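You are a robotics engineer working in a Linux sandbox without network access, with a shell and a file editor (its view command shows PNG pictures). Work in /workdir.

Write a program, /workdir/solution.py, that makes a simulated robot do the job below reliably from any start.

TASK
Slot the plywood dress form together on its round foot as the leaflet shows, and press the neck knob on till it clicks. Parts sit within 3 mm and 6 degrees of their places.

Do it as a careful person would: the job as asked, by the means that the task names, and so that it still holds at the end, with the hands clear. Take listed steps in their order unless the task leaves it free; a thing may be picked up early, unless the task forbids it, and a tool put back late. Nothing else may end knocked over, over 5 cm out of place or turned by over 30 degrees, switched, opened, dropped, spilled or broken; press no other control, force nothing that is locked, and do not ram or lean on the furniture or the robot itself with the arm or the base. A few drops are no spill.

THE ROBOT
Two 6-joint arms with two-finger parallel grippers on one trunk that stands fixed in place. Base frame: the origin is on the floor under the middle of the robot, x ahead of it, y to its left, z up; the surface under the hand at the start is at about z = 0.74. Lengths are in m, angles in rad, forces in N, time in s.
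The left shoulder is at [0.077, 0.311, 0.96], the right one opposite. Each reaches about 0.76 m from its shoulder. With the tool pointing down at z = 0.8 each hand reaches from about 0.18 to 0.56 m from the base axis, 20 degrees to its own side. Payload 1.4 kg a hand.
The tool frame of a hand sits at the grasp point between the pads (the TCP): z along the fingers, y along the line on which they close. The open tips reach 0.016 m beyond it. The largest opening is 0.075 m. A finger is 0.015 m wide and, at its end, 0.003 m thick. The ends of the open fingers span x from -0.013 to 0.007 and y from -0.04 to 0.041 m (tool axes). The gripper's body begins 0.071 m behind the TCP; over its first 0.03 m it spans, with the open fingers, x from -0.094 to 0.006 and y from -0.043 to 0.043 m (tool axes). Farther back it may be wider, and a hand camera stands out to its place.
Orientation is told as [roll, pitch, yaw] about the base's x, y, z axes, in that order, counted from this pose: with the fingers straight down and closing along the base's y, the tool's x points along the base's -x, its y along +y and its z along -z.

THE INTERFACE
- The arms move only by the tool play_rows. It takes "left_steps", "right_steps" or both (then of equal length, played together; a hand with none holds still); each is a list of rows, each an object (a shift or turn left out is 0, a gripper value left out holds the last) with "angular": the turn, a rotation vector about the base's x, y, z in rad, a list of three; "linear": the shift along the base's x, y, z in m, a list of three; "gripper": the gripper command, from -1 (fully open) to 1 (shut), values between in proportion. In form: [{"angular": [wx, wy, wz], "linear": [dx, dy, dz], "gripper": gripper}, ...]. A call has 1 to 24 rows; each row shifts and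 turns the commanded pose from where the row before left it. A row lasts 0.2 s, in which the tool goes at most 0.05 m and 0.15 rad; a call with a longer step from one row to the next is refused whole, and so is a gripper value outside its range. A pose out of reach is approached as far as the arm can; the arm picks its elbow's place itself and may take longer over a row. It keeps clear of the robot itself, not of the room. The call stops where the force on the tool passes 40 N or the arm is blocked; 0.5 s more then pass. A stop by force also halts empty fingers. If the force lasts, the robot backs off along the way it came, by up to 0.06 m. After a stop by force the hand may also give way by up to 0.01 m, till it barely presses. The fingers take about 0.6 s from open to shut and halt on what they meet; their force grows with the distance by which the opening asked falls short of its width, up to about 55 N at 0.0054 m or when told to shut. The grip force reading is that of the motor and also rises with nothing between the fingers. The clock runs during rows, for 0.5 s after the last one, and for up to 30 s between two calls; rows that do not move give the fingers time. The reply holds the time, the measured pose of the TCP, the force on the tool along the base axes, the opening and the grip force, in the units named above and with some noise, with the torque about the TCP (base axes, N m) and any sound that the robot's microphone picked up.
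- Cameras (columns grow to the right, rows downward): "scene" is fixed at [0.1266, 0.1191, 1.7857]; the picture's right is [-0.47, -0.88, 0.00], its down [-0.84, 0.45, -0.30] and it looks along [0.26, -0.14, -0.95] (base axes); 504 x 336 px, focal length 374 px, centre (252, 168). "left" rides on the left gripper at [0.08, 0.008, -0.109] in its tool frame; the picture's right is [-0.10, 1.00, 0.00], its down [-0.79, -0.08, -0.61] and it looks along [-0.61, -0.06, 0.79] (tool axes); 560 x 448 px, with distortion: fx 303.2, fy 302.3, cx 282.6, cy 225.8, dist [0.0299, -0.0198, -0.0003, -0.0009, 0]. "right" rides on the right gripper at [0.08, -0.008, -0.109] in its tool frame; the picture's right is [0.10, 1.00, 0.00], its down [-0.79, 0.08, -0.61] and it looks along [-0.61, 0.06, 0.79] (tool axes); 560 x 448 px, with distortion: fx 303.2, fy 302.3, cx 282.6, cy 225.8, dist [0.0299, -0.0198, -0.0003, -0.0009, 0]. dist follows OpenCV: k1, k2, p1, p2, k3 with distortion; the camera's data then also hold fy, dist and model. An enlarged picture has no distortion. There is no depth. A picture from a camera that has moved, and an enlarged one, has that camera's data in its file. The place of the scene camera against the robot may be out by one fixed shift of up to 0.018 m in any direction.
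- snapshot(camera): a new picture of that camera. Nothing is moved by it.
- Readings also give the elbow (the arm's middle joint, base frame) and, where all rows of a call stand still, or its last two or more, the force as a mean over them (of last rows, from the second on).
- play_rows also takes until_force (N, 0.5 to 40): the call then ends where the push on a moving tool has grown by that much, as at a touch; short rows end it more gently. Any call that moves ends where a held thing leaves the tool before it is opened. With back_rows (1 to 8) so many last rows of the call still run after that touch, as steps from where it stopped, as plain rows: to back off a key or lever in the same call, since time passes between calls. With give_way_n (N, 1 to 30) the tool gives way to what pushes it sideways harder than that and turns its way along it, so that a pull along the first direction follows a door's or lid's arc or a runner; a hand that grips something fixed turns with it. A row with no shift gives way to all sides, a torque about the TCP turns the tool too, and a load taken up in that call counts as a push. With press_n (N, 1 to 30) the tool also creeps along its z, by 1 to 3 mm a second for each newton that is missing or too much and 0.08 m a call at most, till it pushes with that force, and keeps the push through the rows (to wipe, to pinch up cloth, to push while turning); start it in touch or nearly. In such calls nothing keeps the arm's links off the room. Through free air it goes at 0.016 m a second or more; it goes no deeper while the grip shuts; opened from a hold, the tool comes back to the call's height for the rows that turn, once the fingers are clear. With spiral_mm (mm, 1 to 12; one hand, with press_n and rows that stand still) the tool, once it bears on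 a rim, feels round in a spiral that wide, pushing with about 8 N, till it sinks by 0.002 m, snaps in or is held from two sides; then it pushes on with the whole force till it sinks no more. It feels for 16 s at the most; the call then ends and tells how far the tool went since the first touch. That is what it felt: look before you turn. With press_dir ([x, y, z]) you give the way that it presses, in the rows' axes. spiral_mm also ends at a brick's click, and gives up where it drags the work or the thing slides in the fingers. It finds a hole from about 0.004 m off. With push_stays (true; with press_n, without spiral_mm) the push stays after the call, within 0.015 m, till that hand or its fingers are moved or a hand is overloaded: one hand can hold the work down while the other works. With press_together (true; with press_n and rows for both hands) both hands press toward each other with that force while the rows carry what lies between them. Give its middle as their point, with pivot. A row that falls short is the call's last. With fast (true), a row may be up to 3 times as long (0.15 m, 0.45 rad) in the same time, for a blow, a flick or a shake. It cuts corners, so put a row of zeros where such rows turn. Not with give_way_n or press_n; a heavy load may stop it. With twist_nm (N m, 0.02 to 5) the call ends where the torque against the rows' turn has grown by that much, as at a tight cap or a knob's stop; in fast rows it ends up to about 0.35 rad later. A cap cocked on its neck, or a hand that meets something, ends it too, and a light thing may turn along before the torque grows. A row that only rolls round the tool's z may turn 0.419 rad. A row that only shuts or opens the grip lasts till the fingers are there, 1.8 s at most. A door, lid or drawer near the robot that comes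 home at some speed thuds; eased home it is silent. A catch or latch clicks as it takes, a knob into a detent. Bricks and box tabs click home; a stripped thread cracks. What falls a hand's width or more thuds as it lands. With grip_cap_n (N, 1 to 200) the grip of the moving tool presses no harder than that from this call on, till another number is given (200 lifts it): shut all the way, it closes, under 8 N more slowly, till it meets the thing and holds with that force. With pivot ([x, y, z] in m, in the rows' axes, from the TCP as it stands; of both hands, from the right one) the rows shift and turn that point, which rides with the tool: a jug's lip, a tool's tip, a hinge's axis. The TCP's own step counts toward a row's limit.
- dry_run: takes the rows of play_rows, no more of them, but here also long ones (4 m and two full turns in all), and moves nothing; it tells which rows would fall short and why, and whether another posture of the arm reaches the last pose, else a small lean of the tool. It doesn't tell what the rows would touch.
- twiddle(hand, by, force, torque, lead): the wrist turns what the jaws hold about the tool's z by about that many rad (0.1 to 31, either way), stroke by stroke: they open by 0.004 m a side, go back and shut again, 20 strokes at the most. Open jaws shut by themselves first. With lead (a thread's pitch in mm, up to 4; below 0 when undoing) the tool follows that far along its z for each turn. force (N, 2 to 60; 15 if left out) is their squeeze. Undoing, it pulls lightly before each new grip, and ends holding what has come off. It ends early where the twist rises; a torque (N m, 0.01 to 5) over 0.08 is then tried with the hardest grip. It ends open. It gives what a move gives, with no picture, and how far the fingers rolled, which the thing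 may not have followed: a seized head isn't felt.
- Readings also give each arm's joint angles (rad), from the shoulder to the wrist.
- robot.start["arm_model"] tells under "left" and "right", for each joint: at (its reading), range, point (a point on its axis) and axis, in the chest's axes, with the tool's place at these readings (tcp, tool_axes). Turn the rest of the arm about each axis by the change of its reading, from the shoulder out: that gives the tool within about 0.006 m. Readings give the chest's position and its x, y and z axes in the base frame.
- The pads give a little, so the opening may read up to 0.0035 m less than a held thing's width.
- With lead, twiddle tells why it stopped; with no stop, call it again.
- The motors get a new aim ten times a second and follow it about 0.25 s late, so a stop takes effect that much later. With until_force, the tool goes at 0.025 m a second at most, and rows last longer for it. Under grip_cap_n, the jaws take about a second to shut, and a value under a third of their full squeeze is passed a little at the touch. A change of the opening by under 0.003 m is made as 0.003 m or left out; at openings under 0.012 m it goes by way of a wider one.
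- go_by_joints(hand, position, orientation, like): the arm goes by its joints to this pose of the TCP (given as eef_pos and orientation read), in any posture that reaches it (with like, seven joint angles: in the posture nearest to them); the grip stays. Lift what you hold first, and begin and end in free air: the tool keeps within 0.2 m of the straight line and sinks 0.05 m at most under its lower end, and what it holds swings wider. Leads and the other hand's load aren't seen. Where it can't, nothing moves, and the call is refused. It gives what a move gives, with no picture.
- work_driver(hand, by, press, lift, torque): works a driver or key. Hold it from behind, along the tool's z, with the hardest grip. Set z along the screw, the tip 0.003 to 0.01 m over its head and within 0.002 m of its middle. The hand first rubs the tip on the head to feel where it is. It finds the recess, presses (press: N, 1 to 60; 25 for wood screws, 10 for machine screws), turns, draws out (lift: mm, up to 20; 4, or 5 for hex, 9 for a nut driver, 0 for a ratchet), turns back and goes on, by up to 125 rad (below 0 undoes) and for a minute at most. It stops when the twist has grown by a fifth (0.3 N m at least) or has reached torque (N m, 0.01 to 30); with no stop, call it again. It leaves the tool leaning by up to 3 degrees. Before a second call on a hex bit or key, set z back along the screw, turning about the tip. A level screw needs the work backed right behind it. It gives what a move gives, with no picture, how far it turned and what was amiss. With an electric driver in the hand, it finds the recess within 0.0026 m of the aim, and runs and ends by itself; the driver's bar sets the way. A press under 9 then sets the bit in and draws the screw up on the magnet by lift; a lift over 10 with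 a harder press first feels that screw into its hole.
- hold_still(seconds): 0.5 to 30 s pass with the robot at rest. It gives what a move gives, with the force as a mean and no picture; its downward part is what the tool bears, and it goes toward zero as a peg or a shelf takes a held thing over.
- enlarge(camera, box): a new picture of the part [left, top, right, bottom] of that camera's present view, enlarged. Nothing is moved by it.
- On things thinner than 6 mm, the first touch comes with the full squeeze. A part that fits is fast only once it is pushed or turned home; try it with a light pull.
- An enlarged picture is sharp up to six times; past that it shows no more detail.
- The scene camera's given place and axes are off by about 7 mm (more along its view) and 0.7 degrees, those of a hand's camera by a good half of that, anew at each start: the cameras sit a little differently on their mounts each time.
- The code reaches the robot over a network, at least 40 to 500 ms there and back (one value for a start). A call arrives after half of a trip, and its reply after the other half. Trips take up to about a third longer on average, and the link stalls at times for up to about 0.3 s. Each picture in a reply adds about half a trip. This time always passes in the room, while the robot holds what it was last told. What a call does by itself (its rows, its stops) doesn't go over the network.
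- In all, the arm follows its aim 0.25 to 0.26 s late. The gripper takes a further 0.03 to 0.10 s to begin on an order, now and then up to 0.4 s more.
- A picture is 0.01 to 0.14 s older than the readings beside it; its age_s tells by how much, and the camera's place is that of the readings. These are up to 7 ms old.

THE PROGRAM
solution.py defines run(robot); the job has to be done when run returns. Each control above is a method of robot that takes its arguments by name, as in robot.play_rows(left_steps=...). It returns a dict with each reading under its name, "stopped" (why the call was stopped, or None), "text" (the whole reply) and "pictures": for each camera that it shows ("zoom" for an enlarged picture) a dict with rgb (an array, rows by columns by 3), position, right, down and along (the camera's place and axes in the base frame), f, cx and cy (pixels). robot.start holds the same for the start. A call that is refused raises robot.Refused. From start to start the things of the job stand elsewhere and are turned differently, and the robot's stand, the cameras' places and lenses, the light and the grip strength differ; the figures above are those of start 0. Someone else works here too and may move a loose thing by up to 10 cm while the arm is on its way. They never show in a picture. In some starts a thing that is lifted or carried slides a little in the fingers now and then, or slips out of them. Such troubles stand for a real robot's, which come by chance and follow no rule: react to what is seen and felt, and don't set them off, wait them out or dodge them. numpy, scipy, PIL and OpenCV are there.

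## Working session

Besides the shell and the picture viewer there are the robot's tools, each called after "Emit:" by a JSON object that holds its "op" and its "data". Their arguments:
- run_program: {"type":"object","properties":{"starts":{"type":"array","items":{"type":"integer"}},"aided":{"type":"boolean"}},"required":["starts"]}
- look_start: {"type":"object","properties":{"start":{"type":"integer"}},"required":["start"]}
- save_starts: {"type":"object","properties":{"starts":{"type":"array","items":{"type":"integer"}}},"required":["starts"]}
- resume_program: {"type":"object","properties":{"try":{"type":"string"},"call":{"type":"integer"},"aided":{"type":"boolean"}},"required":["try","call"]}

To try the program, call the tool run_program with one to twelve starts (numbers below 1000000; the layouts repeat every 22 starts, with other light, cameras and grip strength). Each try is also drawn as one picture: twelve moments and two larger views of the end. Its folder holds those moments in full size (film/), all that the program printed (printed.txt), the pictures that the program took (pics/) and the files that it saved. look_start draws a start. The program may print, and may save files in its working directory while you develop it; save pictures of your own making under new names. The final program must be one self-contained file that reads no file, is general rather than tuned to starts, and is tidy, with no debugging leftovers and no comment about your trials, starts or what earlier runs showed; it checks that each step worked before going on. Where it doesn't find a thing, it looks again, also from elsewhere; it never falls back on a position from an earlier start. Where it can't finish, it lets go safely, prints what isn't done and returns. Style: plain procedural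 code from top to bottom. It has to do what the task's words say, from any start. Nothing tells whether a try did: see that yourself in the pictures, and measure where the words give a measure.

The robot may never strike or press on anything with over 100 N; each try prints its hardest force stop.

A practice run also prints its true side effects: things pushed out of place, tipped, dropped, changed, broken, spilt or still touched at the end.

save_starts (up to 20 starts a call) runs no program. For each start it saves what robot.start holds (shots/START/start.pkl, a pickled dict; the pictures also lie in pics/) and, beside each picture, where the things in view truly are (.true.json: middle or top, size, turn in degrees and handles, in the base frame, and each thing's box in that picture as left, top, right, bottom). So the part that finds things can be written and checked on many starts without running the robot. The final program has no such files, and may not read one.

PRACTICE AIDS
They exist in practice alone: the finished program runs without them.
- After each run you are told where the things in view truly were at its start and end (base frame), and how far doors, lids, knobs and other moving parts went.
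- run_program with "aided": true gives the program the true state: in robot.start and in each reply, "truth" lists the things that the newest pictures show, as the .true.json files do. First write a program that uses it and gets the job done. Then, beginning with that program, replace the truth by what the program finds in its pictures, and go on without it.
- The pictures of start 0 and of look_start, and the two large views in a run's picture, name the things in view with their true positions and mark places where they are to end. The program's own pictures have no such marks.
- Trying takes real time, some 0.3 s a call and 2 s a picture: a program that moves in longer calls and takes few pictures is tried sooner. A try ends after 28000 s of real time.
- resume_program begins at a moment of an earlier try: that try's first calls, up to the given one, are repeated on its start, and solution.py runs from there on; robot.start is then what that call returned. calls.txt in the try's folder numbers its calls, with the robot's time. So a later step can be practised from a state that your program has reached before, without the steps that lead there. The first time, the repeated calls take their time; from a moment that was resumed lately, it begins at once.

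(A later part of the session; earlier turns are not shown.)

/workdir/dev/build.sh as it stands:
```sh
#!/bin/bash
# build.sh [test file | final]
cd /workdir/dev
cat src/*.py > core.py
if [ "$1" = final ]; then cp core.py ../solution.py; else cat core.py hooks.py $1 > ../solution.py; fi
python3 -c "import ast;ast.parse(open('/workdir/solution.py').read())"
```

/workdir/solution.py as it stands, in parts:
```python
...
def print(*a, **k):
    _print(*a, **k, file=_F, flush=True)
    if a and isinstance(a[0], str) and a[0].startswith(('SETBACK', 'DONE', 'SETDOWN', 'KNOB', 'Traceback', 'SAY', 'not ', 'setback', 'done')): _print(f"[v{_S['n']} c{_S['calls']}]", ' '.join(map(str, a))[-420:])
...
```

```bash
cd /workdir/dev; cat src/j_*.py; cat hooks.py; ls -la . | head -80; ls /workdir/runs | wc -l; du -sh /workdir/runs; df -h /workdir
```

```text
# ---------------------------------------------------------------- the job

def pick_to_lay_down(world, name):
    """Pick a part up with a grip by which it can be laid down better, if need be with a spare one."""
    taking = ways_to_move(world, name, where(world, name))
    if not taking and has_fallen(world, name):
        return push(world, name)
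    if not taking:
        raise Setback(f'there is no way to take the {name}')
    way = max(taking, key=lambda way: taking[way][0] - abs(abs(way[2][0]) - 90) / 100 + whim(world) * RANDOM.random())
    pick(world, way[1], name, taking[way][1], way[0])


def lay_down_load(world):
    for hand in HANDS:
        if held_by(world, hand):
            set_down(world, hand, held_by(world, hand))


def ready_knob(world):
    """While the table is still open, lay the knob so that it can be taken safely beside the finished form."""
    for goes_left in (3, 2, 1, 0):
        lay_down_load(world)
        for name in ('foot', 'knob'):
            if name not in things(world):
                search(world, name)
        go_home(world)
        built = built_up_to(world, 'knob')
        seating = ways_to_seat(built, 'knob', seats_for(built, 'knob'), PITCHES)
        if not goes_left or prospect(built, 'knob', where(world, 'knob'), seating) > 0.4:
            return
        pick_to_lay_down(world, 'knob')


def fetch(world, name):
    """Pick a part up, if possible with a grip that serves at its seat."""
    go_home(world)
    if name in PANELS and world['seated']:
        turn_form(world)
    taking = ways_to_take(world, name, PITCHES)
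    seating = ways_to_seat(world, name, seats_for(world, name), {key[0] for _, key in taking})
    way, mark = best_way(taking, seating, whim(world))
    if mark < 0.15:
        return pick_to_lay_down(world, name)
    pick(world, way[0], name, taking[way][1], HOLDS[name][2])


def fit(world, hand, name):
    """Seat the part that a hand holds; where its grip does not allow that or it keeps failing, lay it down."""
    go_home(world)
    seats, around, balls = seats_for(world, name), surroundings(world, hand), holding_balls(name)
    marks = [ease(world, hand, around, balls, tool_for(world, hand, name, T), hover_of(name)) for T in seats]
    world['goes'] += 1
    if max(marks) < 0.1 or world['width'] != HOLDS[name][2] or world['goes'] % 3 == 0:
        return set_down(world, hand, name)
    bring(world, hand, name, seats[np.argmax(marks)])
    lower(world, hand, name)
    let_go(world, hand, name, SEATS[name][0], SEATS[name][3][0] * MM if name in HOOPS else 0.04)
    if not watch(world, hand, name) or not sits(world, name):
        attach(world, name, None)
        raise Setback(f'the {name} did not stay in its seat')
    world['seated'].append(name)


def sits(world, name):
    _, height, aside, angle = misfit(world, name)
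    return height < (3.5 if name == 'knob' and not world['clicked'] else 2) and aside < 2.5 and angle < 4


def inspect(world, aside=0):
    """Look at the form with each free hand, so many degrees aside from its shoulder; returns what was seen."""
    seen, spot = set(), middle(world, 'foot') + Z * 0.08
    for hand in free_hands(world, spot):
        go_home(world, [other_hand(hand)])
        face_spot(world, hand, spot, 0.34, 25, [azimuth(hand, spot) + aside * HANDS[hand]])
        seen |= look(world, hand, form(world))
    return seen


def draw_back(world):
    """Take each hand off whatever it was at."""
    for hand in HANDS:
        slacken(world, hand)
        name = held_by(world, hand)
        if name:
            set_fingers(world, hand, 0)
            lift_clear(world, hand, name, 0)
            loosen(world, name, (5, 5, 5, 3, 3, 3))
            look(world, hand, [name])
        elif clearance(surroundings(world, hand), hand_balls(world, hand), where(world, hand)) < 0.02:
            set_fingers(world, hand, world['reply'][hand + '_opening'] + 0.006)
            rise(world, hand, 0.04)


def recover(world, name):
    """Draw the hands back, and find out anew where the form and the part are."""
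    draw_back(world)
    if 'foot' not in things(world):
        return
    seen, top = inspect(world), form(world)[-1]
    if len(seen) < len(form(world)) / 2 or 'foot' not in seen and len(seen) < 2:
        search_form(world)
    elif top != 'foot' and len(free_hands(world, Z)) == 2 and not (top in seen and sits(world, top)):
        name = world['seated'].pop()
        attach(world, name, None)
    if name in things(world) and not world['parent'][name]:
        spot = middle(world, name)
        hand = free_hands(world, spot)[0]
        go_home(world, [other_hand(hand)])
        face_spot(world, hand, spot, 0.3, 40, [azimuth(hand, spot) / 2])
        if name not in look(world, hand, [name], form(world)) or whim(world) > 0.25:
            forget(world, name)


def advance(world, name):
    """Do the next thing that brings a part nearer to its seat."""
    if 'foot' not in things(world):
        search(world, 'foot')
    elif name not in things(world):
        search(world, name)
    elif name in world['seated']:
        press_knob(world)
    elif world['parent'][name] in HANDS:
        fit(world, world['parent'][name], name)
    elif sits(world, name):
        attach(world, name, SEATS[name][0])
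        world['seated'].append(name)
    else:
        fetch(world, name)


def report(world):
    """Have a last look at the form and say what is not done."""
    seen = set()
    for aside in (0, 35):
        if not seen >= set(world['seated']):
            seen |= inspect(world, aside)
    unfitted = [name for name in SEATS if name not in world['seated'] or name in seen and not sits(world, name)]
    unseen = [name for name in world['seated'] if name not in seen]
    for what, names in (('not done: not in its seat', unfitted), ('not confirmed by the last look', unseen)):
        if names:
            print(f'{what}: {", ".join(names)}')
    print('done: the knob has clicked' if world['clicked'] else 'not done: the knob has not clicked')


def attempt(world, step, *arguments):
    """Run a step; true if it went through."""
    try:
        step(world, *arguments)
        return True
    except (Setback, world['robot'].Refused, ValueError) as setback:
        print(f'setback: {setback}')
        world['setbacks'].append(len(world['seated']))
        return False


def run(robot):
    world = new_world(robot)
    wake_up(world)
    attempt(world, survey)
    for _ in range(4):
        if attempt(world, ready_knob):
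            break
        attempt(world, recover, 'knob')
    attempt(world, lay_down_load)
    for _ in range(80):
        name = next((name for name in SEATS if name not in world['seated']), 'knob')
        if world['clicked'] or len(world['setbacks']) > 18:
            break
        if not attempt(world, advance, name):
            attempt(world, recover, name)
    for _ in range(3):
        if attempt(world, lay_down_load):
            break
        attempt(world, draw_back)
    attempt(world, report)
    attempt(world, go_home)


# ================= dev hooks =================
import pickle as _pk, time as _time, copy as _copy, os as _os, traceback as _tb
np.set_printoptions(precision=2, suppress=True, linewidth=200)
_S = dict(n=0, view=None, im=None, t0=_time.time(), truth=None, calls=0)
_LOG = []; _print = print; _F = open('log.txt', 'w')
def print(*a, **k):
    _print(*a, **k, file=_F, flush=True)
    if a and isinstance(a[0], str) and a[0].startswith(('SETBACK', 'DONE', 'SETDOWN', 'KNOB', 'Traceback', 'SAY', 'not ', 'setback', 'done')): _print(f"[v{_S['n']} c{_S['calls']}]", ' '.join(map(str, a))[-420:])
_TRUE = {'weighted round foot': 'foot', 'short skirt panel': 'short skirt', 'tall skirt panel': 'tall skirt', 'wide bodice panel': 'wide bodice', 'narrow bodice panel': 'narrow bodice', 'large hoop': 'large hoop', 'middle hoop': 'middle hoop', 'small hoop': 'small hoop', 'neck knob': 'knob'}
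def _state(world):
    return _copy.deepcopy({k: ({a: b for a, b in v.items() if a not in ('pictures', 'truth', 'arm_model')} if k == 'reply' else v) for k, v in world.items() if k != 'robot'})
def _flush():
    if _S['im'] is not None:
        im = _S['im'][::-1, ::-1] if _S['view']['camera'] != 'scene' else _S['im']
        im = np.ascontiguousarray(im[:, :, ::-1]); cv2.putText(im, str(_S['n']), (3, 22), 0, 0.8, (0, 0, 255), 2)
        cv2.imwrite(f"v{_S['n']:03d}.jpg", im, [cv2.IMWRITE_JPEG_QUALITY, 90])
_make_view, _take_view, _measure, _observe, _find_in, _play = make_view, take_view, measure, observe, find_in, play
def make_view(picture, camera, white):
    _S['pic'] = picture
    return _make_view(picture, camera, white)
def take_view(world, source, points):
    view = _take_view(world, source, points); _flush()
    _S['n'] += 1; _S['calls'] += 1; _S['view'] = view; _S['im'] = view['rgb'].copy()
    _pk.dump((dict(_state(world), truth=_S['truth']), _S['pic'], source), open(f"w{_S['n']:03d}.pkl", 'wb'))
    print(f"-- view {_S['n']} {source} f={view['f']:.0f} call {_S['calls']} t={_time.time() - _S['t0']:.0f}")
    return view
def measure(view, name, T, covariance, racked, others):
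    m = _measure(view, name, T, covariance, racked, others); _S['m'] = m; _S.setdefault('ms', []).append((round(float(m['support']), 2), round(float(m['colour']), 2), round(float(m['share']), 2)))
    return m
def _draw(world, view, name, T, colour):
    if _S['im'] is None: return
    E = visible(view, name, T, name in world['racked'], screens(world, view['camera'], name))[0]
    for u, v in project(view, apply(T, E[:, :3])): cv2.circle(_S['im'], (int(u * 16), int(v * 16)), 6, colour, -1, cv2.LINE_AA, 4)
_take_in = take_in
def take_in(world, camera, name, match):
    _S['m'] = match; return _take_in(world, camera, name, match)
def observe(world, view, name, doubts=(0.7, 3)):
    _S['ms'] = []; T0 = relative(world, view['camera'], name)[0]; ok = _observe(world, view, name, doubts); m = _S['m']
    if 'pose' in m:
        e = to_twist(inverse(T0) @ m['pose']); _draw(world, view, name, m['pose'], (0, 0, 255) if ok else (255, 0, 0))
        print(f"   {'saw ' if ok else 'MISS'} {name} n{len(_S['ms'])} sup {m['support']:.2f} col {m['colour']:.2f} share {m['share']:.2f} off", np.degrees(e[:3]), e[3:] * 1000)
    return ok
def find_in(world, view, name, *a):
    _S['ms'] = []; t = _time.time(); ok = _find_in(world, view, name, *a)
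    if ok: _draw(world, view, name, relative(world, view['camera'], name)[0], (0, 255, 0))
    if ok or _S['ms']: print(f"   {'FOUND' if ok else 'no'} {name}", _S['ms'], f'{_time.time() - t:.1f}s', *([middle(world, name) * 1000, round(np.degrees(np.arccos(where(world, name)[2, 2])))] if ok else []))
    return ok
_arms_meet = arms_meet
def arms_meet(world, hand, way, sweep):
    r = _arms_meet(world, hand, way, sweep); _S['calls'] += 1
    if 'short' in _S['dry']: print('   DRY', hand, r, _S['dry'][:300].replace('\n', ' | '))
    return r
def play(world, hand, rows, **options):
    r = _play(world, hand, rows, **options); _S['calls'] += (len(rows) + 23) // 24
    s = sum(np.array(x.get('linear', [0, 0, 0.])) for x in rows) * 1000
    print(f"   play {hand} {len(rows)} rows", s, rows[-1].get('gripper', ''), 'at', np.array(r[hand + '_eef_pos']) * 1000, 'F', r[hand + '_contact_force'], 'open', r[hand + '_opening'], f'lag {lag(world, hand):.0f}', r['stopped'] or '', r.get('heard') or '', [l for l in r['text'].split('\n') if 'reach' in l or 'left the' in l] or '')
    if r['stopped'] or 'out of reach' in r['text']: print('SAY', r['stopped'], [l for l in r['text'].split('\n') if 'reach' in l])
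    return r
def _report(world):
    for t in world['robot'].start.get('truth', []):
        n = _TRUE.get(t['name'])
        if n in things(world): print('  start truth', n, (middle(world, n) - t['centre']) * 1000, t['tilt'])
    for h in HANDS: print(h, 'joints', np.degrees(world['x'][SLOTS[h + ' joints']]), 'cam', world['x'][SLOTS[h + ' camera']][3:] * 1000, 'base', np.degrees(world['x'][SLOTS[h + ' base']][:3]), world['x'][SLOTS[h + ' base']][3:] * 1000)
_new_world, _run = new_world, run
class _Proxy:
    def __init__(self, robot): self._r = robot
    def __getattr__(self, k):
        f = getattr(self._r, k)
        if k == 'dry_run':
            def d(**kw):
                r = f(**kw); _S['dry'] = r['text']; return r
            return d
        if k not in ('enlarge', 'snapshot'): return f
        def g(**kw):
            r = f(**kw); _S['truth'] = {_TRUE.get(t['name']): t for t in r.get('truth', [])}; return r
        return g
_watch = watch
def watch(world, hand, name):
    ok = _watch(world, hand, name); t = _S['truth']; base = SEATS[name][0]
    print('LOWER', name, ok, 'h %.1f aside %.2f angle %.2f' % misfit(world, name)[1:], f'lag {lag(world, hand):.1f}')
    if t and name in t and base in t:
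        d = np.array(t[name]['centre']) - t[base]['centre']; R = where(world, name)[:3, :3]
        print('   TRUE-ERR (part axes)', (middle(world, name) - middle(world, base) - d) @ R * 1000, 'true rel', d @ R * 1000, 'tilts', t[name]['tilt'], t[base]['tilt'])
    return ok
_pick, _let_go, _turn_form, _lower0 = pick, let_go, turn_form, lower
def pick(world, hand, name, tool, width):
    G = inverse(where(world, name)) @ tool
    print('PLAN', name, hand, 'width', width, 'grip pitch', round(np.degrees(np.arccos(np.clip(-G[2, 2], -1, 1)))), 'heading', round(heading_of(tool[:3, 1]) - 90), 'tool tilt', round(np.degrees(np.arccos(-tool[2, 2]))), 'part tilt', round(np.degrees(np.arccos(np.clip(where(world, name)[2, 2], -1, 1)))))
    return _pick(world, hand, name, tool, width)
_best_push = best_push
def best_push(world, name):
    r = _best_push(world, name); print('SAY PUSH', name, middle(world, name), r[0], r[2]); return r
def let_go(world, hand, name, parent, lift):
    if not parent: print('SETDOWN', name, middle(world, name), round(askew(name, where(world, name)[:3, :3])))
    return _let_go(world, hand, name, parent, lift)
def turn_form(world):
    a = world['turned']; _turn_form(world)
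    if a != world['turned']: print('SAY turned', world['turned'])
def _resume(robot, run, n=None):
    world = _pk.load(open(f'/workdir/runs/{run}/' + (f'w{n:03d}.pkl' if n else 'wend.pkl'), 'rb'))
    world = world[0] if n else world
    world['robot'] = _Proxy(robot); _S['world'] = world; _S['n'] = 500
    world.setdefault('stands', {}); world.setdefault('misses', []); world.setdefault('width', 0); world.setdefault('goes', 0)
    if 'lens' not in world:
        world['lens'] = {s: dict(f=374. if s == 'scene' else 303.2, centre=np.array((252., 168) if s == 'scene' else (282.6, 225.8)), size=np.array((504, 336) if s == 'scene' else (560, 448)), white=world['white'][s]) for s in world['white']}
    return world
def new_world(robot):
    _S['world'] = _new_world(_Proxy(robot)); return _S['world']
def run(robot):
    try: (_test if '_test' in globals() else _run)(robot)
    except Exception: print(_tb.format_exc())
    finally: _flush(); _pk.dump(_state(_S['world']), open('wend.pkl', 'wb')); _print('views', _S['n'], 'calls', _S['calls'], 'real', round(_time.time() - _S['t0']), 'sim', _S['world']['reply']['time_s'])
total 12876
drwxr-xr-x 9 agent agent     4096 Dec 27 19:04 .
drwxr-xr-x 7 agent agent     4096 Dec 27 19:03 ..
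-rw-r--r-- 1 agent agent     1459 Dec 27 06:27 ba.py
-rw-r--r-- 1 agent agent     1770 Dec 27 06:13 base.py
-rwxr-xr-x 1 agent agent      256 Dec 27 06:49 build.sh
-rw-r--r-- 1 agent agent     2256 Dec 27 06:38 c1.py
-rw-r--r-- 1 agent agent    41574 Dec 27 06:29 cal0.pkl
-rw-r--r-- 1 agent agent    39767 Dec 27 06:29 cal5.pkl
-rw-r--r-- 1 agent agent    37064 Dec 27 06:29 cal8.pkl
-rw-r--r-- 1 agent agent    95011 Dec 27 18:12 core.py
-rw-r--r-- 1 agent agent      337 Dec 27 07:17 ed.py
-rw-r--r-- 1 agent agent     6747 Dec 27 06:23 est0.py
-rw-r--r-- 1 agent agent      694 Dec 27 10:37 f1.py
-rw-r--r-- 1 agent agent     1828 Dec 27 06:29 f2.py
-rw-r--r-- 1 agent agent     2496 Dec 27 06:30 f3.py
-rw-r--r-- 1 agent agent      772 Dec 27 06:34 f4.py
-rw-r--r-- 1 agent agent      792 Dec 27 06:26 g1.py
-rw-r--r-- 1 agent agent     1689 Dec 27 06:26 g2.py
-rw-r--r-- 1 agent agent     2048 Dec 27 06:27 g3.py
-rw-r--r-- 1 agent agent     9337 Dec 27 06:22 geo.py
-rw-r--r-- 1 agent agent      932 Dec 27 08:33 h1.py
-rw-r--r-- 1 agent agent      687 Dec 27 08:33 h2.py
-rw-r--r-- 1 agent agent      508 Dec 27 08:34 h3.py
-rw-r--r-- 1 agent agent      851 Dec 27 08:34 h4.py
-rw-r--r-- 1 agent agent      921 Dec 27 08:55 h5.py
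-rw-r--r-- 1 agent agent      825 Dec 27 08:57 h6.py
-rw-r--r-- 1 agent agent     8107 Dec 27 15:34 hooks.py
-rw-r--r-- 1 agent agent      684 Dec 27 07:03 hue.py
-rw-r--r-- 1 agent agent      900 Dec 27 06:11 k0.py
-rw-r--r-- 1 agent agent      756 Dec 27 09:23 k1.py
-rw-r--r-- 1 agent agent     1750 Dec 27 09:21 k2.py
-rw-r--r-- 1 agent agent      794 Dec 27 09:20 k3.py
-rw-r--r-- 1 agent agent     2698 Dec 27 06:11 kin.py
-rw-r--r-- 1 agent agent     1585 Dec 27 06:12 kinlib.py
-rw-r--r-- 1 agent agent      829 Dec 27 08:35 lead.py
-rwxr-xr-x 1 agent agent      212 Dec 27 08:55 lg.sh
-rw-r--r-- 1 agent agent      807 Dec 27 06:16 mont.py
-rw-r--r-- 1 agent agent     3137 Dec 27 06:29 o0.txt
-rw-r--r-- 1 agent agent     1092 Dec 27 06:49 o1.py
-rw-r--r-- 1 agent agent     3044 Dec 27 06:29 o5.txt
-rw-r--r-- 1 agent agent     3173 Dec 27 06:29 o8.txt
-rw-r--r-- 1 agent agent     2265 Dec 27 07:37 off.py
-rw-r--r-- 1 agent agent     1365 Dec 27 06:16 ov0.py
-rw-r--r-- 1 agent agent 12693470 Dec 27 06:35 p5.pkl
-rw-r--r-- 1 agent agent     2545 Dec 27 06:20 rect0.py
-rw-r--r-- 1 agent agent     2593 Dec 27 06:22 shapes0.py
-rw-r--r-- 1 agent agent      757 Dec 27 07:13 show.py
drwxr-xr-x 2 agent agent     4096 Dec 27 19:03 src
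drwxr-xr-x 2 agent agent     4096 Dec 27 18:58 src_019
drwxr-xr-x 2 agent agent     4096 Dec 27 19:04 src_026
drwxr-xr-x 2 agent agent     4096 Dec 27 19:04 src_033
drwxr-xr-x 2 agent agent     4096 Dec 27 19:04 src_035
drwxr-xr-x 2 agent agent     4096 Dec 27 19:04 src_036
drwxr-xr-x 2 agent agent     4096 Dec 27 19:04 src_043
-rw-r--r-- 1 agent agent      719 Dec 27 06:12 t1.py
-rw-r--r-- 1 agent agent     2916 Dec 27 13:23 t10.py
-rw-r--r-- 1 agent agent     1852 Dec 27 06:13 t2.py
-rw-r--r-- 1 agent agent     1380 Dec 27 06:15 t3.py
-rw-r--r-- 1 agent agent     1771 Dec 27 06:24 t4.py
-rw-r--r-- 1 agent agent      981 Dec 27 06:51 t5.py
-rw-r--r-- 1 agent agent      604 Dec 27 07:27 t6.py
-rw-r--r-- 1 agent agent      913 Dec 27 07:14 t7.py
-rw-r--r-- 1 agent agent      304 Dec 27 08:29 t8.py
-rw-r--r-- 1 agent agent      793 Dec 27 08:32 t9.py
-rw-r--r-- 1 agent agent      811 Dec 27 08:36 yaws.py
156
2.8G	/workdir/runs
Filesystem      Size  Used Avail Use% Mounted on
/dev/vda        252G  4.3G   77G   6% /
```

```bash
cd /workdir/dev; mkdir -p src_046; cp src/*.py src_046/; ./build.sh final; cd ..; wc solution.py; awk 'length>120' solution.py | wc -l; grep -nE "open\(|pickle|truth|import |print\(" solution.py; python3 -m pyflakes solution.py 2>&1 | head; python3 - <<'E'
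import ast,re
src=open('/workdir/solution.py').read()
t=ast.parse(src)
names=[n.name for n in t.body if isinstance(n,ast.FunctionDef)]+[x.id for n in t.body if isinstance(n,ast.Assign) for tt in n.targets for x in ast.walk(tt) if isinstance(x,ast.Name)]
print([n for n in names if len(re.findall(r'\b'+n+r'\b',src))<2])
E
ls /workdir/runs/043_start80015 | wc -l; ls /workdir/runs/043_start80033 | wc -l; ls /workdir/runs/034* -d
```

```text
 1991 12664 95011 solution.py
0
8:from itertools import islice, product
10:import cv2
11:import numpy as np
12:from scipy.spatial import ConvexHull
13:from scipy.spatial.transform import Rotation
1336:            print(f'the {source} camera could not be calibrated')
1956:            print(f'{what}: {", ".join(names)}')
1957:    print('done: the knob has clicked' if world['clicked'] else 'not done: the knob has not clicked')
1966:        print(f'setback: {setback}')
python3.13: No module named pyflakes
[]
0
0
/workdir/runs/034_start70004
/workdir/runs/034_start70005
/workdir/runs/034_start70006
/workdir/runs/034_start70007
/workdir/runs/034_start70008
/workdir/runs/034_start70009
/workdir/runs/034_start70010
/workdir/runs/034_start70011
/workdir/runs/034_start70012
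/workdir/runs/034_start70013
/workdir/runs/034_start70014
/workdir/runs/034_start70015
```

Emit:
{"op": "run_program", "data": {"starts": [20,90001,90002,90003,90004,90005,90006,90007,90008,90009,90010,90011], "aided": false}}

```text
start 20: the program ran to its end; ended at 782 s after 540 calls; force stops 0; side effects: none; picture: runs/046_start20/film.png
truly, at the start (base frame, m): weighted round foot middle [0.527, 0.034, 0.751], turned 111.0 degrees; short skirt panel middle [0.461, 0.29, 0.799], turned -97.0 degrees; tall skirt panel middle [0.615, 0.272, 0.811], turned -97.0 degrees; wide bodice panel middle [0.546, 0.33, 0.792], turned -97.0 degrees; narrow bodice panel middle [0.534, 0.229, 0.78], turned -97.0 degrees; large hoop middle [0.61, -0.215, 0.758], turned -90.0 degrees; middle hoop middle [0.47, -0.267, 0.758], turned -90.0 degrees; small hoop middle [0.5, -0.14, 0.758], turned -90.0 degrees; neck knob middle [0.407, -0.038, 0.753], turned -33.0 degrees; dress panel board middle [0.52, 0.283, 0.75], turned -97.0 degrees; cardboard base middle [0.616, -0.435, 0.745], turned 106.0 degrees; dress hoop board middle [0.54, -0.205, 0.748], turned -90.0 degrees
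truly, at the end (base frame, m): weighted round foot middle [0.528, 0.035, 0.751], turned 110.0 degrees; short skirt panel middle [0.528, 0.035, 0.801], turned -160.0 degrees; tall skirt panel middle [0.528, 0.034, 0.813], turned -70.0 degrees; wide bodice panel middle [0.529, 0.035, 0.896], turned -160.0 degrees; narrow bodice panel middle [0.528, 0.038, 0.908], turned -70.0 degrees; large hoop middle [0.527, 0.034, 0.78], turned -27.0 degrees; middle hoop middle [0.529, 0.034, 0.806], turned -117.0 degrees; small hoop middle [0.528, 0.035, 0.83], turned -22.0 degrees; neck knob middle [0.529, 0.035, 0.941], turned -91.0 degrees; dress panel board middle [0.52, 0.283, 0.75], turned -97.0 degrees; cardboard base middle [0.616, -0.435, 0.745], turned 106.0 degrees; dress hoop board middle [0.54, -0.205, 0.748], turned -90.0 degrees
done: the knob has clicked

start 90001: the program ran to its end; ended at 899 s after 490 calls; force stops 0; side effects: none; picture: runs/046_start90001/film.png
truly, at the start (base frame, m): weighted round foot middle [0.583, 0.03, 0.751], turned -174.0 degrees; short skirt panel middle [0.449, 0.27, 0.799], turned -91.0 degrees; tall skirt panel middle [0.604, 0.267, 0.811], turned -91.0 degrees; wide bodice panel middle [0.53, 0.318, 0.792], turned -91.0 degrees; narrow bodice panel middle [0.528, 0.217, 0.78], turned -91.0 degrees; large hoop middle [0.618, -0.218, 0.758], turned -91.0 degrees; middle hoop middle [0.477, -0.268, 0.758], turned -91.0 degrees; small hoop middle [0.509, -0.142, 0.758], turned -91.0 degrees; neck knob middle [0.396, -0.119, 0.757], turned -169.0 degrees; dress hoop board middle [0.548, -0.207, 0.748], turned -91.0 degrees; dress panel board middle [0.509, 0.269, 0.75], turned -91.0 degrees
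truly, at the end (base frame, m): weighted round foot middle [0.584, 0.028, 0.751], turned -160.0 degrees; short skirt panel middle [0.584, 0.029, 0.801], turned -70.0 degrees; tall skirt panel middle [0.584, 0.029, 0.813], turned -160.0 degrees; wide bodice panel middle [0.584, 0.029, 0.896], turned -70.0 degrees; narrow bodice panel middle [0.588, 0.03, 0.908], turned -160.0 degrees; large hoop middle [0.584, 0.028, 0.78], turned -42.0 degrees; middle hoop middle [0.584, 0.029, 0.806], turned -42.0 degrees; small hoop middle [0.585, 0.028, 0.83], turned -53.0 degrees; neck knob middle [0.585, 0.029, 0.941], turned -57.0 degrees; dress panel board middle [0.509, 0.269, 0.75], turned -91.0 degrees; cardboard base middle [0.557, -0.443, 0.745], turned 100.0 degrees; dress hoop board middle [0.548, -0.207, 0.748], turned -91.0 degrees
done: the knob has clicked

start 90002: the program ran to its end; ended at 754 s after 471 calls; force stops 0; side effects: none; picture: runs/046_start90002/film.png
truly, at the start (base frame, m): weighted round foot middle [0.468, 0.033, 0.751], turned 66.0 degrees; short skirt panel middle [0.46, 0.295, 0.799], turned -95.0 degrees; tall skirt panel middle [0.615, 0.282, 0.811], turned -95.0 degrees; wide bodice panel middle [0.544, 0.338, 0.792], turned -95.0 degrees; narrow bodice panel middle [0.536, 0.237, 0.78], turned -95.0 degrees; large hoop middle [0.615, -0.211, 0.758], turned -91.0 degrees; middle hoop middle [0.474, -0.261, 0.758], turned -91.0 degrees; small hoop middle [0.505, -0.134, 0.758], turned -91.0 degrees; neck knob middle [0.547, -0.323, 0.761], turned -170.0 degrees; dress hoop board middle [0.545, -0.2, 0.748], turned -91.0 degrees; dress panel board middle [0.52, 0.29, 0.75], turned -95.0 degrees
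truly, at the end (base frame, m): weighted round foot middle [0.47, 0.033, 0.751], turned 83.0 degrees; short skirt panel middle [0.47, 0.033, 0.801], turned -97.0 degrees; tall skirt panel middle [0.47, 0.033, 0.813], turned 173.0 degrees; wide bodice panel middle [0.47, 0.033, 0.896], turned -97.0 degrees; narrow bodice panel middle [0.473, 0.033, 0.908], turned 173.0 degrees; large hoop middle [0.47, 0.034, 0.78], turned -86.0 degrees; middle hoop middle [0.469, 0.033, 0.806], turned 26.0 degrees; small hoop middle [0.47, 0.034, 0.83], turned -54.0 degrees; neck knob middle [0.47, 0.033, 0.942], turned -147.0 degrees; dress panel board middle [0.52, 0.29, 0.75], turned -95.0 degrees; cardboard base middle [0.566, -0.428, 0.745], turned 91.0 degrees; dress hoop board middle [0.545, -0.2, 0.748], turned -91.0 degrees
done: the knob has clicked

start 90003: the program ran to its end; ended at 1014 s after 518 calls; force stops 0; side effects: none; picture: runs/046_start90003/film.png
truly, at the start (base frame, m): weighted round foot middle [0.498, 0.056, 0.751], turned 1.0 degrees; short skirt panel middle [0.47, 0.281, 0.799], turned -93.0 degrees; tall skirt panel middle [0.625, 0.272, 0.811], turned -93.0 degrees; wide bodice panel middle [0.553, 0.327, 0.792], turned -93.0 degrees; narrow bodice panel middle [0.547, 0.225, 0.78], turned -93.0 degrees; large hoop middle [0.6, -0.214, 0.758], turned -91.0 degrees; middle hoop middle [0.459, -0.264, 0.758], turned -91.0 degrees; small hoop middle [0.491, -0.137, 0.758], turned -91.0 degrees; neck knob middle [0.564, -0.043, 0.753], turned 168.0 degrees; cardboard base middle [0.507, -0.444, 0.745], turned 97.0 degrees; dress hoop board middle [0.53, -0.203, 0.748], turned -91.0 degrees; dress panel board middle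 [0.53, 0.278, 0.75], turned -93.0 degrees
truly, at the end (base frame, m): weighted round foot middle [0.498, 0.056, 0.751], turned 1.0 degrees; short skirt panel middle [0.498, 0.057, 0.801], turned -89.0 degrees; tall skirt panel middle [0.498, 0.057, 0.813], turned -179.0 degrees; wide bodice panel middle [0.497, 0.057, 0.896], turned -89.0 degrees; narrow bodice panel middle [0.501, 0.057, 0.908], turned -179.0 degrees; large hoop middle [0.498, 0.057, 0.78], turned -80.0 degrees; middle hoop middle [0.498, 0.057, 0.806], turned 9.0 degrees; small hoop middle [0.498, 0.057, 0.83], turned -60.0 degrees; neck knob middle [0.497, 0.057, 0.941], turned 89.0 degrees; cardboard base middle [0.507, -0.444, 0.745], turned 97.0 degrees; dress panel board middle [0.53, 0.278, 0.75], turned -94.0 degrees; dress hoop board middle [0.53, -0.203, 0.748], turned -91.0 degrees
done: the knob has clicked

start 90004: the program ran to its end; ended at 732 s after 482 calls; force stops 0; side effects: none; picture: runs/046_start90004/film.png
truly, at the start (base frame, m): weighted round foot middle [0.538, 0.026, 0.751], turned -83.0 degrees; short skirt panel middle [0.438, 0.265, 0.799], turned -81.0 degrees; tall skirt panel middle [0.591, 0.29, 0.811], turned -81.0 degrees; wide bodice panel middle [0.508, 0.327, 0.792], turned -81.0 degrees; narrow bodice panel middle [0.525, 0.227, 0.78], turned -81.0 degrees; large hoop middle [0.618, -0.217, 0.758], turned -91.0 degrees; middle hoop middle [0.477, -0.267, 0.758], turned -91.0 degrees; small hoop middle [0.509, -0.14, 0.758], turned -91.0 degrees; neck knob middle [0.465, -0.198, 0.761], turned -95.0 degrees; cardboard base middle [0.496, -0.439, 0.745], turned 89.0 degrees; dress panel board middle [0.497, 0.275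, 0.75], turned -81.0 degrees; dress hoop board middle [0.548, -0.206, 0.748], turned -91.0 degrees
truly, at the end (base frame, m): weighted round foot middle [0.538, 0.027, 0.751], turned -83.0 degrees; short skirt panel middle [0.538, 0.027, 0.801], turned -84.0 degrees; tall skirt panel middle [0.538, 0.027, 0.813], turned -173.0 degrees; wide bodice panel middle [0.538, 0.027, 0.896], turned -83.0 degrees; narrow bodice panel middle [0.541, 0.028, 0.908], turned -173.0 degrees; large hoop middle [0.538, 0.026, 0.78], turned -117.0 degrees; middle hoop middle [0.539, 0.026, 0.806], turned -37.0 degrees; small hoop middle [0.538, 0.027, 0.83], turned -52.0 degrees; neck knob middle [0.538, 0.027, 0.942], turned -94.0 degrees; cardboard base middle [0.496, -0.439, 0.745], turned 89.0 degrees; dress panel board middle [0.496, 0.274, 0.75], turned -81.0 degrees; dress hoop board middle [0.548, -0.206, 0.748], turned -91.0 degrees
done: the knob has clicked

start 90005: the program ran to its end; ended at 801 s after 474 calls; force stops 0; side effects: none; picture: runs/046_start90005/film.png
truly, at the start (base frame, m): weighted round foot middle [0.466, 0.088, 0.751], turned 70.0 degrees; short skirt panel middle [0.474, 0.344, 0.799], turned -101.0 degrees; tall skirt panel middle [0.626, 0.313, 0.811], turned -101.0 degrees; wide bodice panel middle [0.562, 0.377, 0.792], turned -101.0 degrees; narrow bodice panel middle [0.542, 0.278, 0.78], turned -101.0 degrees; large hoop middle [0.61, -0.165, 0.758], turned -90.0 degrees; middle hoop middle [0.47, -0.217, 0.758], turned -90.0 degrees; small hoop middle [0.5, -0.09, 0.758], turned -90.0 degrees; neck knob middle [0.444, -0.017, 0.757], turned 72.0 degrees; cardboard base middle [0.578, -0.386, 0.745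], turned 81.0 degrees; dress panel board middle [0.532, 0.332, 0.75], turned -101.0 degrees; dress hoop board middle [0.54, -0.155, 0.748], turned -90.0 degrees
truly, at the end (base frame, m): weighted round foot middle [0.467, 0.088, 0.751], turned 89.0 degrees; short skirt panel middle [0.468, 0.087, 0.801], turned -92.0 degrees; tall skirt panel middle [0.468, 0.087, 0.813], turned 179.0 degrees; wide bodice panel middle [0.468, 0.087, 0.896], turned -90.0 degrees; narrow bodice panel middle [0.472, 0.087, 0.908], turned 180.0 degrees; large hoop middle [0.468, 0.088, 0.78], turned -62.0 degrees; middle hoop middle [0.468, 0.088, 0.806], turned -60.0 degrees; small hoop middle [0.467, 0.087, 0.83], turned -54.0 degrees; neck knob middle [0.468, 0.087, 0.941], turned 32.0 degrees; dress panel board middle [0.532, 0.332, 0.75], turned -101.0 degrees; cardboard base middle [0.578, -0.386, 0.745], turned 81.0 degrees; dress hoop board middle [0.54, -0.155, 0.748], turned -90.0 degrees
done: the knob has clicked

start 90006: the program ran to its end; ended at 861 s after 609 calls; force stops 0; side effects: none; picture: runs/046_start90006/film.png
truly, at the start (base frame, m): weighted round foot middle [0.578, 0.062, 0.751], turned 7.0 degrees; short skirt panel middle [0.442, 0.299, 0.799], turned -84.0 degrees; tall skirt panel middle [0.596, 0.316, 0.811], turned -84.0 degrees; wide bodice panel middle [0.516, 0.358, 0.792], turned -84.0 degrees; narrow bodice panel middle [0.527, 0.257, 0.78], turned -84.0 degrees; large hoop middle [0.61, -0.165, 0.758], turned -90.0 degrees; middle hoop middle [0.47, -0.217, 0.758], turned -90.0 degrees; small hoop middle [0.5, -0.09, 0.758], turned -90.0 degrees; neck knob middle [0.551, -0.274, 0.761], turned 84.0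 degrees; dress hoop board middle [0.54, -0.155, 0.748], turned -90.0 degrees; dress panel board middle [0.502, 0.306, 0.75], turned -84.0 degrees; cardboard base middle [0.575, -0.397, 0.745], turned 71.0 degrees
truly, at the end (base frame, m): weighted round foot middle [0.578, 0.061, 0.751], turned 17.0 degrees; short skirt panel middle [0.579, 0.061, 0.801], turned -73.0 degrees; tall skirt panel middle [0.579, 0.061, 0.813], turned -163.0 degrees; wide bodice panel middle [0.578, 0.06, 0.896], turned -73.0 degrees; narrow bodice panel middle [0.582, 0.061, 0.908], turned -163.0 degrees; large hoop middle [0.578, 0.06, 0.78], turned -36.0 degrees; middle hoop middle [0.578, 0.062, 0.806], turned -49.0 degrees; small hoop middle [0.579, 0.06, 0.83], turned -111.0 degrees; neck knob middle [0.578, 0.06, 0.941], turned 114.0 degrees; dress panel board middle [0.501, 0.306, 0.75], turned -84.0 degrees; cardboard base middle [0.575, -0.397, 0.745], turned 71.0 degrees; dress hoop board middle [0.54, -0.155, 0.748], turned -90.0 degrees
setback: the tall skirt would not go into its seat
done: the knob has clicked

start 90007: the program ran to its end; ended at 869 s after 592 calls; force stops 0; side effects: none; picture: runs/046_start90007/film.png
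truly, at the start (base frame, m): weighted round foot middle [0.565, -0.014, 0.751], turned -140.0 degrees; short skirt panel middle [0.467, 0.247, 0.799], turned -91.0 degrees; tall skirt panel middle [0.622, 0.243, 0.811], turned -91.0 degrees; wide bodice panel middle [0.548, 0.295, 0.792], turned -91.0 degrees; narrow bodice panel middle [0.546, 0.193, 0.78], turned -91.0 degrees; large hoop middle [0.61, -0.265, 0.758], turned -90.0 degrees; middle hoop middle [0.47, -0.317, 0.758], turned -90.0 degrees; small hoop middle [0.5, -0.19, 0.758], turned -90.0 degrees; neck knob middle [0.566, -0.375, 0.761], turned -32.0 degrees; cardboard base middle [0.522, -0.496, 0.745], turned 78.0 degrees; dress panel board middle [0.527, 0.245, 0.75], turned -91.0 degrees; dress hoop board middle [0.54, -0.255, 0.748], turned -90.0 degrees
truly, at the end (base frame, m): weighted round foot middle [0.567, -0.013, 0.751], turned -166.0 degrees; short skirt panel middle [0.566, -0.013, 0.801], turned -166.0 degrees; tall skirt panel middle [0.567, -0.013, 0.813], turned -76.0 degrees; wide bodice panel middle [0.566, -0.014, 0.896], turned -166.0 degrees; narrow bodice panel middle [0.566, -0.01, 0.908], turned -75.0 degrees; large hoop middle [0.567, -0.014, 0.78], turned -40.0 degrees; middle hoop middle [0.566, -0.014, 0.806], turned -107.0 degrees; small hoop middle [0.566, -0.013, 0.83], turned -57.0 degrees; neck knob middle [0.566, -0.014, 0.941], turned 96.0 degrees; cardboard base middle [0.522, -0.496, 0.745], turned 78.0 degrees; dress panel board middle [0.527, 0.245, 0.75], turned -91.0 degrees; dress hoop board middle [0.54, -0.255, 0.748], turned -90.0 degrees
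setback: the large hoop slipped out of the fingers
done: the knob has clicked

start 90008: the program ran to its end; ended at 1146 s after 551 calls; force stops 0; side effects: none; picture: runs/046_start90008/film.png
truly, at the start (base frame, m): weighted round foot middle [0.461, 0.086, 0.751], turned 167.0 degrees; short skirt panel middle [0.457, 0.322, 0.799], turned -90.0 degrees; tall skirt panel middle [0.612, 0.323, 0.811], turned -90.0 degrees; wide bodice panel middle [0.536, 0.372, 0.792], turned -90.0 degrees; narrow bodice panel middle [0.537, 0.271, 0.78], turned -90.0 degrees; large hoop middle [0.61, -0.165, 0.758], turned -90.0 degrees; middle hoop middle [0.47, -0.217, 0.758], turned -90.0 degrees; small hoop middle [0.5, -0.09, 0.758], turned -90.0 degrees; neck knob middle [0.441, 0.006, 0.753], turned 156.0 degrees; dress hoop board middle [0.54, -0.155, 0.748], turned -90.0 degrees; dress panel board middle [0.517, 0.322, 0.75], turned -90.0 degrees; cardboard base middle [0.516, -0.401, 0.745], turned 75.0 degrees
truly, at the end (base frame, m): weighted round foot middle [0.461, 0.085, 0.751], turned 178.0 degrees; short skirt panel middle [0.462, 0.085, 0.801], turned -92.0 degrees; tall skirt panel middle [0.462, 0.085, 0.813], turned 177.0 degrees; wide bodice panel middle [0.462, 0.085, 0.896], turned -93.0 degrees; narrow bodice panel middle [0.465, 0.084, 0.908], turned 177.0 degrees; large hoop middle [0.463, 0.086, 0.78], turned -65.0 degrees; middle hoop middle [0.461, 0.084, 0.806], turned 30.0 degrees; small hoop middle [0.462, 0.085, 0.83], turned -55.0 degrees; neck knob middle [0.462, 0.085, 0.942], turned 1.0 degrees; cardboard base middle [0.516, -0.401, 0.745], turned 75.0 degrees; dress panel board middle [0.516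, 0.322, 0.75], turned -90.0 degrees; dress hoop board middle [0.54, -0.155, 0.748], turned -90.0 degrees
setback: the knob slipped out of the fingers
setback: the knob is not where it was
done: the knob has clicked

start 90009: the program ran to its end; ended at 701 s after 448 calls; force stops 0; side effects: none; picture: runs/046_start90009/film.png
truly, at the start (base frame, m): weighted round foot middle [0.487, 0.07, 0.751], turned 27.0 degrees; short skirt panel middle [0.449, 0.313, 0.799], turned -73.0 degrees; tall skirt panel middle [0.597, 0.358, 0.811], turned -73.0 degrees; wide bodice panel middle [0.511, 0.384, 0.792], turned -73.0 degrees; narrow bodice panel middle [0.54, 0.287, 0.78], turned -73.0 degrees; large hoop middle [0.622, -0.167, 0.758], turned -90.0 degrees; middle hoop middle [0.482, -0.219, 0.758], turned -90.0 degrees; small hoop middle [0.512, -0.092, 0.758], turned -90.0 degrees; neck knob middle [0.363, -0.184, 0.753], turned 105.0 degrees; cardboard base middle [0.539, -0.407, 0.745], turned 100.0 degrees; dress panel board middle [0.506, 0.331, 0.75], turned -73.0 degrees; dress hoop board middle [0.552, -0.157, 0.748], turned -90.0 degrees
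truly, at the end (base frame, m): weighted round foot middle [0.488, 0.07, 0.751], turned 27.0 degrees; short skirt panel middle [0.487, 0.07, 0.801], turned -153.0 degrees; tall skirt panel middle [0.488, 0.07, 0.813], turned -63.0 degrees; wide bodice panel middle [0.487, 0.07, 0.896], turned -153.0 degrees; narrow bodice panel middle [0.486, 0.073, 0.908], turned -63.0 degrees; large hoop middle [0.487, 0.07, 0.78], turned -10.0 degrees; middle hoop middle [0.487, 0.069, 0.806], turned -100.0 degrees; small hoop middle [0.488, 0.07, 0.83], turned -21.0 degrees; neck knob middle [0.487, 0.07, 0.941], turned -146.0 degrees; dress panel board middle [0.506, 0.331, 0.75], turned -73.0 degrees; cardboard base middle [0.539, -0.407, 0.745], turned 100.0 degrees; dress hoop board middle [0.552, -0.157, 0.748], turned -90.0 degrees
done: the knob has clicked

start 90010: the program ran to its end; ended at 834 s after 562 calls; force stops 0; side effects: none; picture: runs/046_start90010/film.png
truly, at the start (base frame, m): weighted round foot middle [0.518, 0.025, 0.751], turned -72.0 degrees; short skirt panel middle [0.455, 0.262, 0.799], turned -91.0 degrees; tall skirt panel middle [0.61, 0.258, 0.811], turned -91.0 degrees; wide bodice panel middle [0.536, 0.31, 0.792], turned -91.0 degrees; narrow bodice panel middle [0.534, 0.208, 0.78], turned -91.0 degrees; large hoop middle [0.61, -0.215, 0.758], turned -90.0 degrees; middle hoop middle [0.47, -0.267, 0.758], turned -90.0 degrees; small hoop middle [0.5, -0.14, 0.758], turned -90.0 degrees; neck knob middle [0.554, -0.306, 0.761], turned 139.0 degrees; cardboard base middle [0.498, -0.429, 0.745], turned 100.0 degrees; dress panel board middle [0.515, 0.26, 0.75], turned -91.0 degrees; dress hoop board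 middle [0.54, -0.205, 0.748], turned -90.0 degrees
truly, at the end (base frame, m): weighted round foot middle [0.519, 0.027, 0.751], turned -73.0 degrees; short skirt panel middle [0.519, 0.027, 0.801], turned -163.0 degrees; tall skirt panel middle [0.519, 0.027, 0.813], turned -73.0 degrees; wide bodice panel middle [0.519, 0.026, 0.896], turned -163.0 degrees; narrow bodice panel middle [0.518, 0.03, 0.908], turned -73.0 degrees; large hoop middle [0.519, 0.027, 0.78], turned -101.0 degrees; middle hoop middle [0.518, 0.027, 0.806], turned -107.0 degrees; small hoop middle [0.518, 0.027, 0.83], turned -36.0 degrees; neck knob middle [0.519, 0.026, 0.941], turned -157.0 degrees; cardboard base middle [0.498, -0.429, 0.745], turned 100.0 degrees; dress panel board middle [0.514, 0.26, 0.75], turned -91.0 degrees; dress hoop board middle [0.54, -0.205, 0.748], turned -90.0 degrees
done: the knob has clicked

start 90011: the program ran to its end; ended at 690 s after 436 calls; force stops 0; side effects: none; picture: runs/046_start90011/film.png
truly, at the start (base frame, m): weighted round foot middle [0.476, 0.0, 0.751], turned -79.0 degrees; short skirt panel middle [0.457, 0.272, 0.799], turned -88.0 degrees; tall skirt panel middle [0.612, 0.277, 0.811], turned -88.0 degrees; wide bodice panel middle [0.536, 0.325, 0.792], turned -88.0 degrees; narrow bodice panel middle [0.539, 0.223, 0.78], turned -88.0 degrees; large hoop middle [0.616, -0.223, 0.758], turned -90.0 degrees; middle hoop middle [0.476, -0.274, 0.758], turned -90.0 degrees; small hoop middle [0.507, -0.147, 0.758], turned -90.0 degrees; dress hoop board middle [0.546, -0.212, 0.748], turned -90.0 degrees; cardboard base middle [0.503, -0.433, 0.745], turned 79.0 degrees; dress panel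 board middle [0.517, 0.274, 0.75], turned -88.0 degrees
truly, at the end (base frame, m): weighted round foot middle [0.477, 0.001, 0.751], turned -79.0 degrees; short skirt panel middle [0.476, 0.001, 0.801], turned -169.0 degrees; tall skirt panel middle [0.477, 0.001, 0.813], turned -79.0 degrees; wide bodice panel middle [0.477, 0.002, 0.896], turned -169.0 degrees; narrow bodice panel middle [0.476, 0.005, 0.908], turned -79.0 degrees; large hoop middle [0.476, 0.001, 0.78], turned -16.0 degrees; middle hoop middle [0.476, 0.001, 0.806], turned -110.0 degrees; small hoop middle [0.476, 0.002, 0.83], turned -32.0 degrees; neck knob middle [0.477, 0.002, 0.941], turned -77.0 degrees; cardboard base middle [0.503, -0.433, 0.745], turned 79.0 degrees; dress panel board middle [0.517, 0.274, 0.75], turned -88.0 degrees; dress hoop board middle [0.546, -0.212, 0.748], turned -90.0 degrees
not done: not in its seat: wide bodice, narrow bodice
done: the knob has clicked
```

View /workdir/runs/046_start90011/film.png

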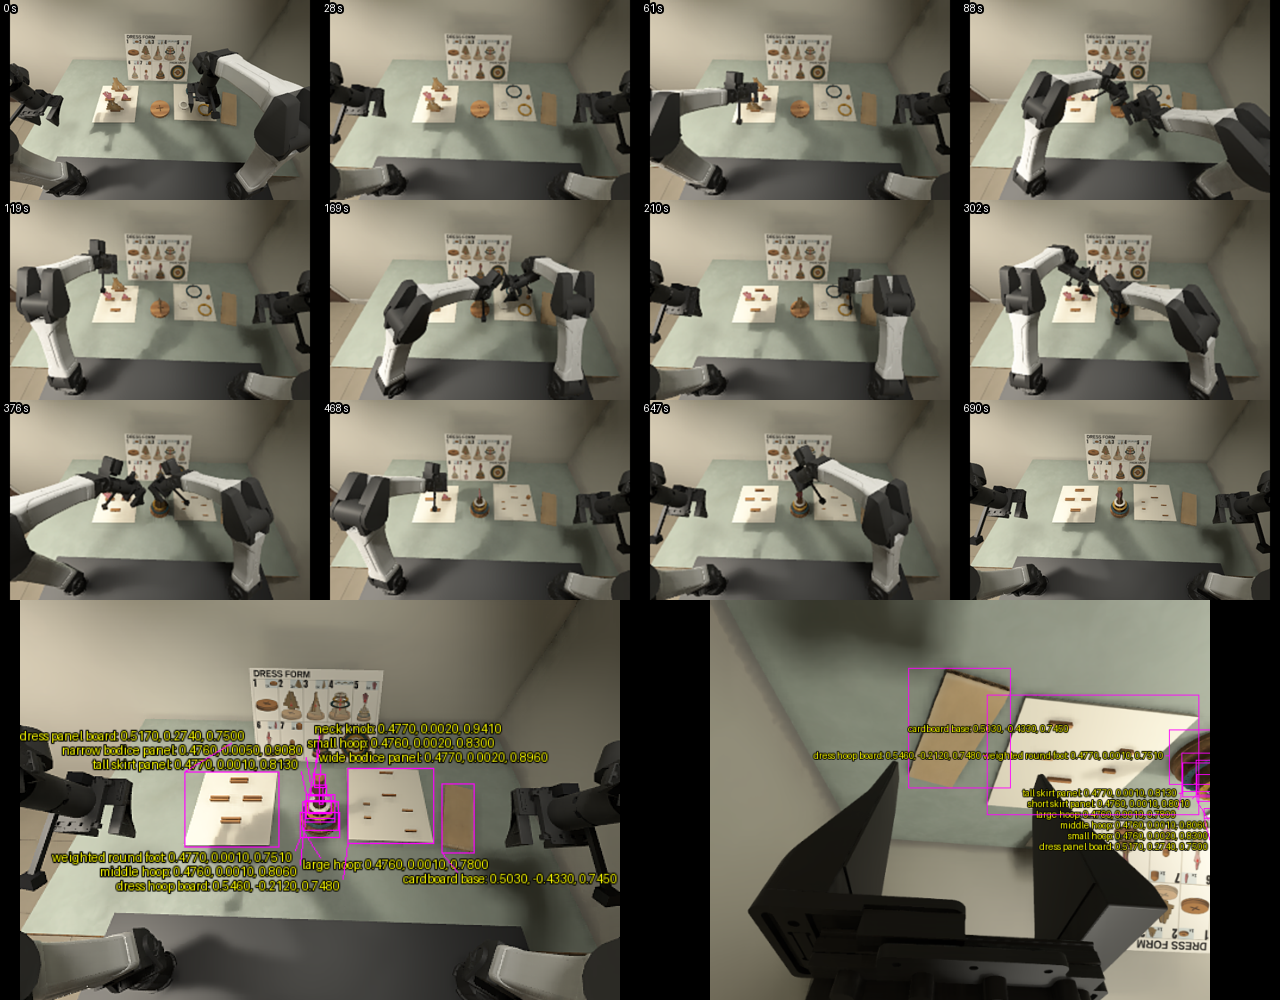

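```bash
cd /workdir/runs/046_start90011; ls; ls pics | tail -14; tail -12 calls.txt | cut -c1-200; ls film
```

```text
calls.txt
film
film.png
pics
printed.txt
solution.py
446_zoom.json
446_zoom.png
447_zoom.json
447_zoom.png
457_zoom.json
457_zoom.png
459_zoom.json
459_zoom.png
461_zoom.json
461_zoom.png
473_zoom.json
473_zoom.png
482_zoom.json
482_zoom.png
425 665.1 s enlarge
426 666.1 s dry_run
427 671.6 s play_rows
428 673.2 s play_rows
429 674.3 s play_rows
430 674.5 s dry_run
431 680.0 s play_rows
432 681.6 s play_rows
433 681.8 s enlarge
434 683.0 s dry_run
435 688.5 s play_rows
436 690.1 s play_rows
00_0s.png
01_28s.png
02_61s.png
03_88s.png
04_119s.png
05_169s.png
06_210s.png
07_302s.png
08_376s.png
09_468s.png
10_647s.png
11_690s.png
```

```bash
cd /workdir/runs/046_start90011/pics; python3 - <<'E'
import cv2, numpy as np
ims=[cv2.imread(f)[::-1,::-1] for f in ('473_zoom.png','482_zoom.png')]
print([i.shape for i in ims])
cv2.imwrite('/tmp/last.png', np.hstack(ims))
E
```

```text
[(445, 560, 3), (445, 560, 3)]
```

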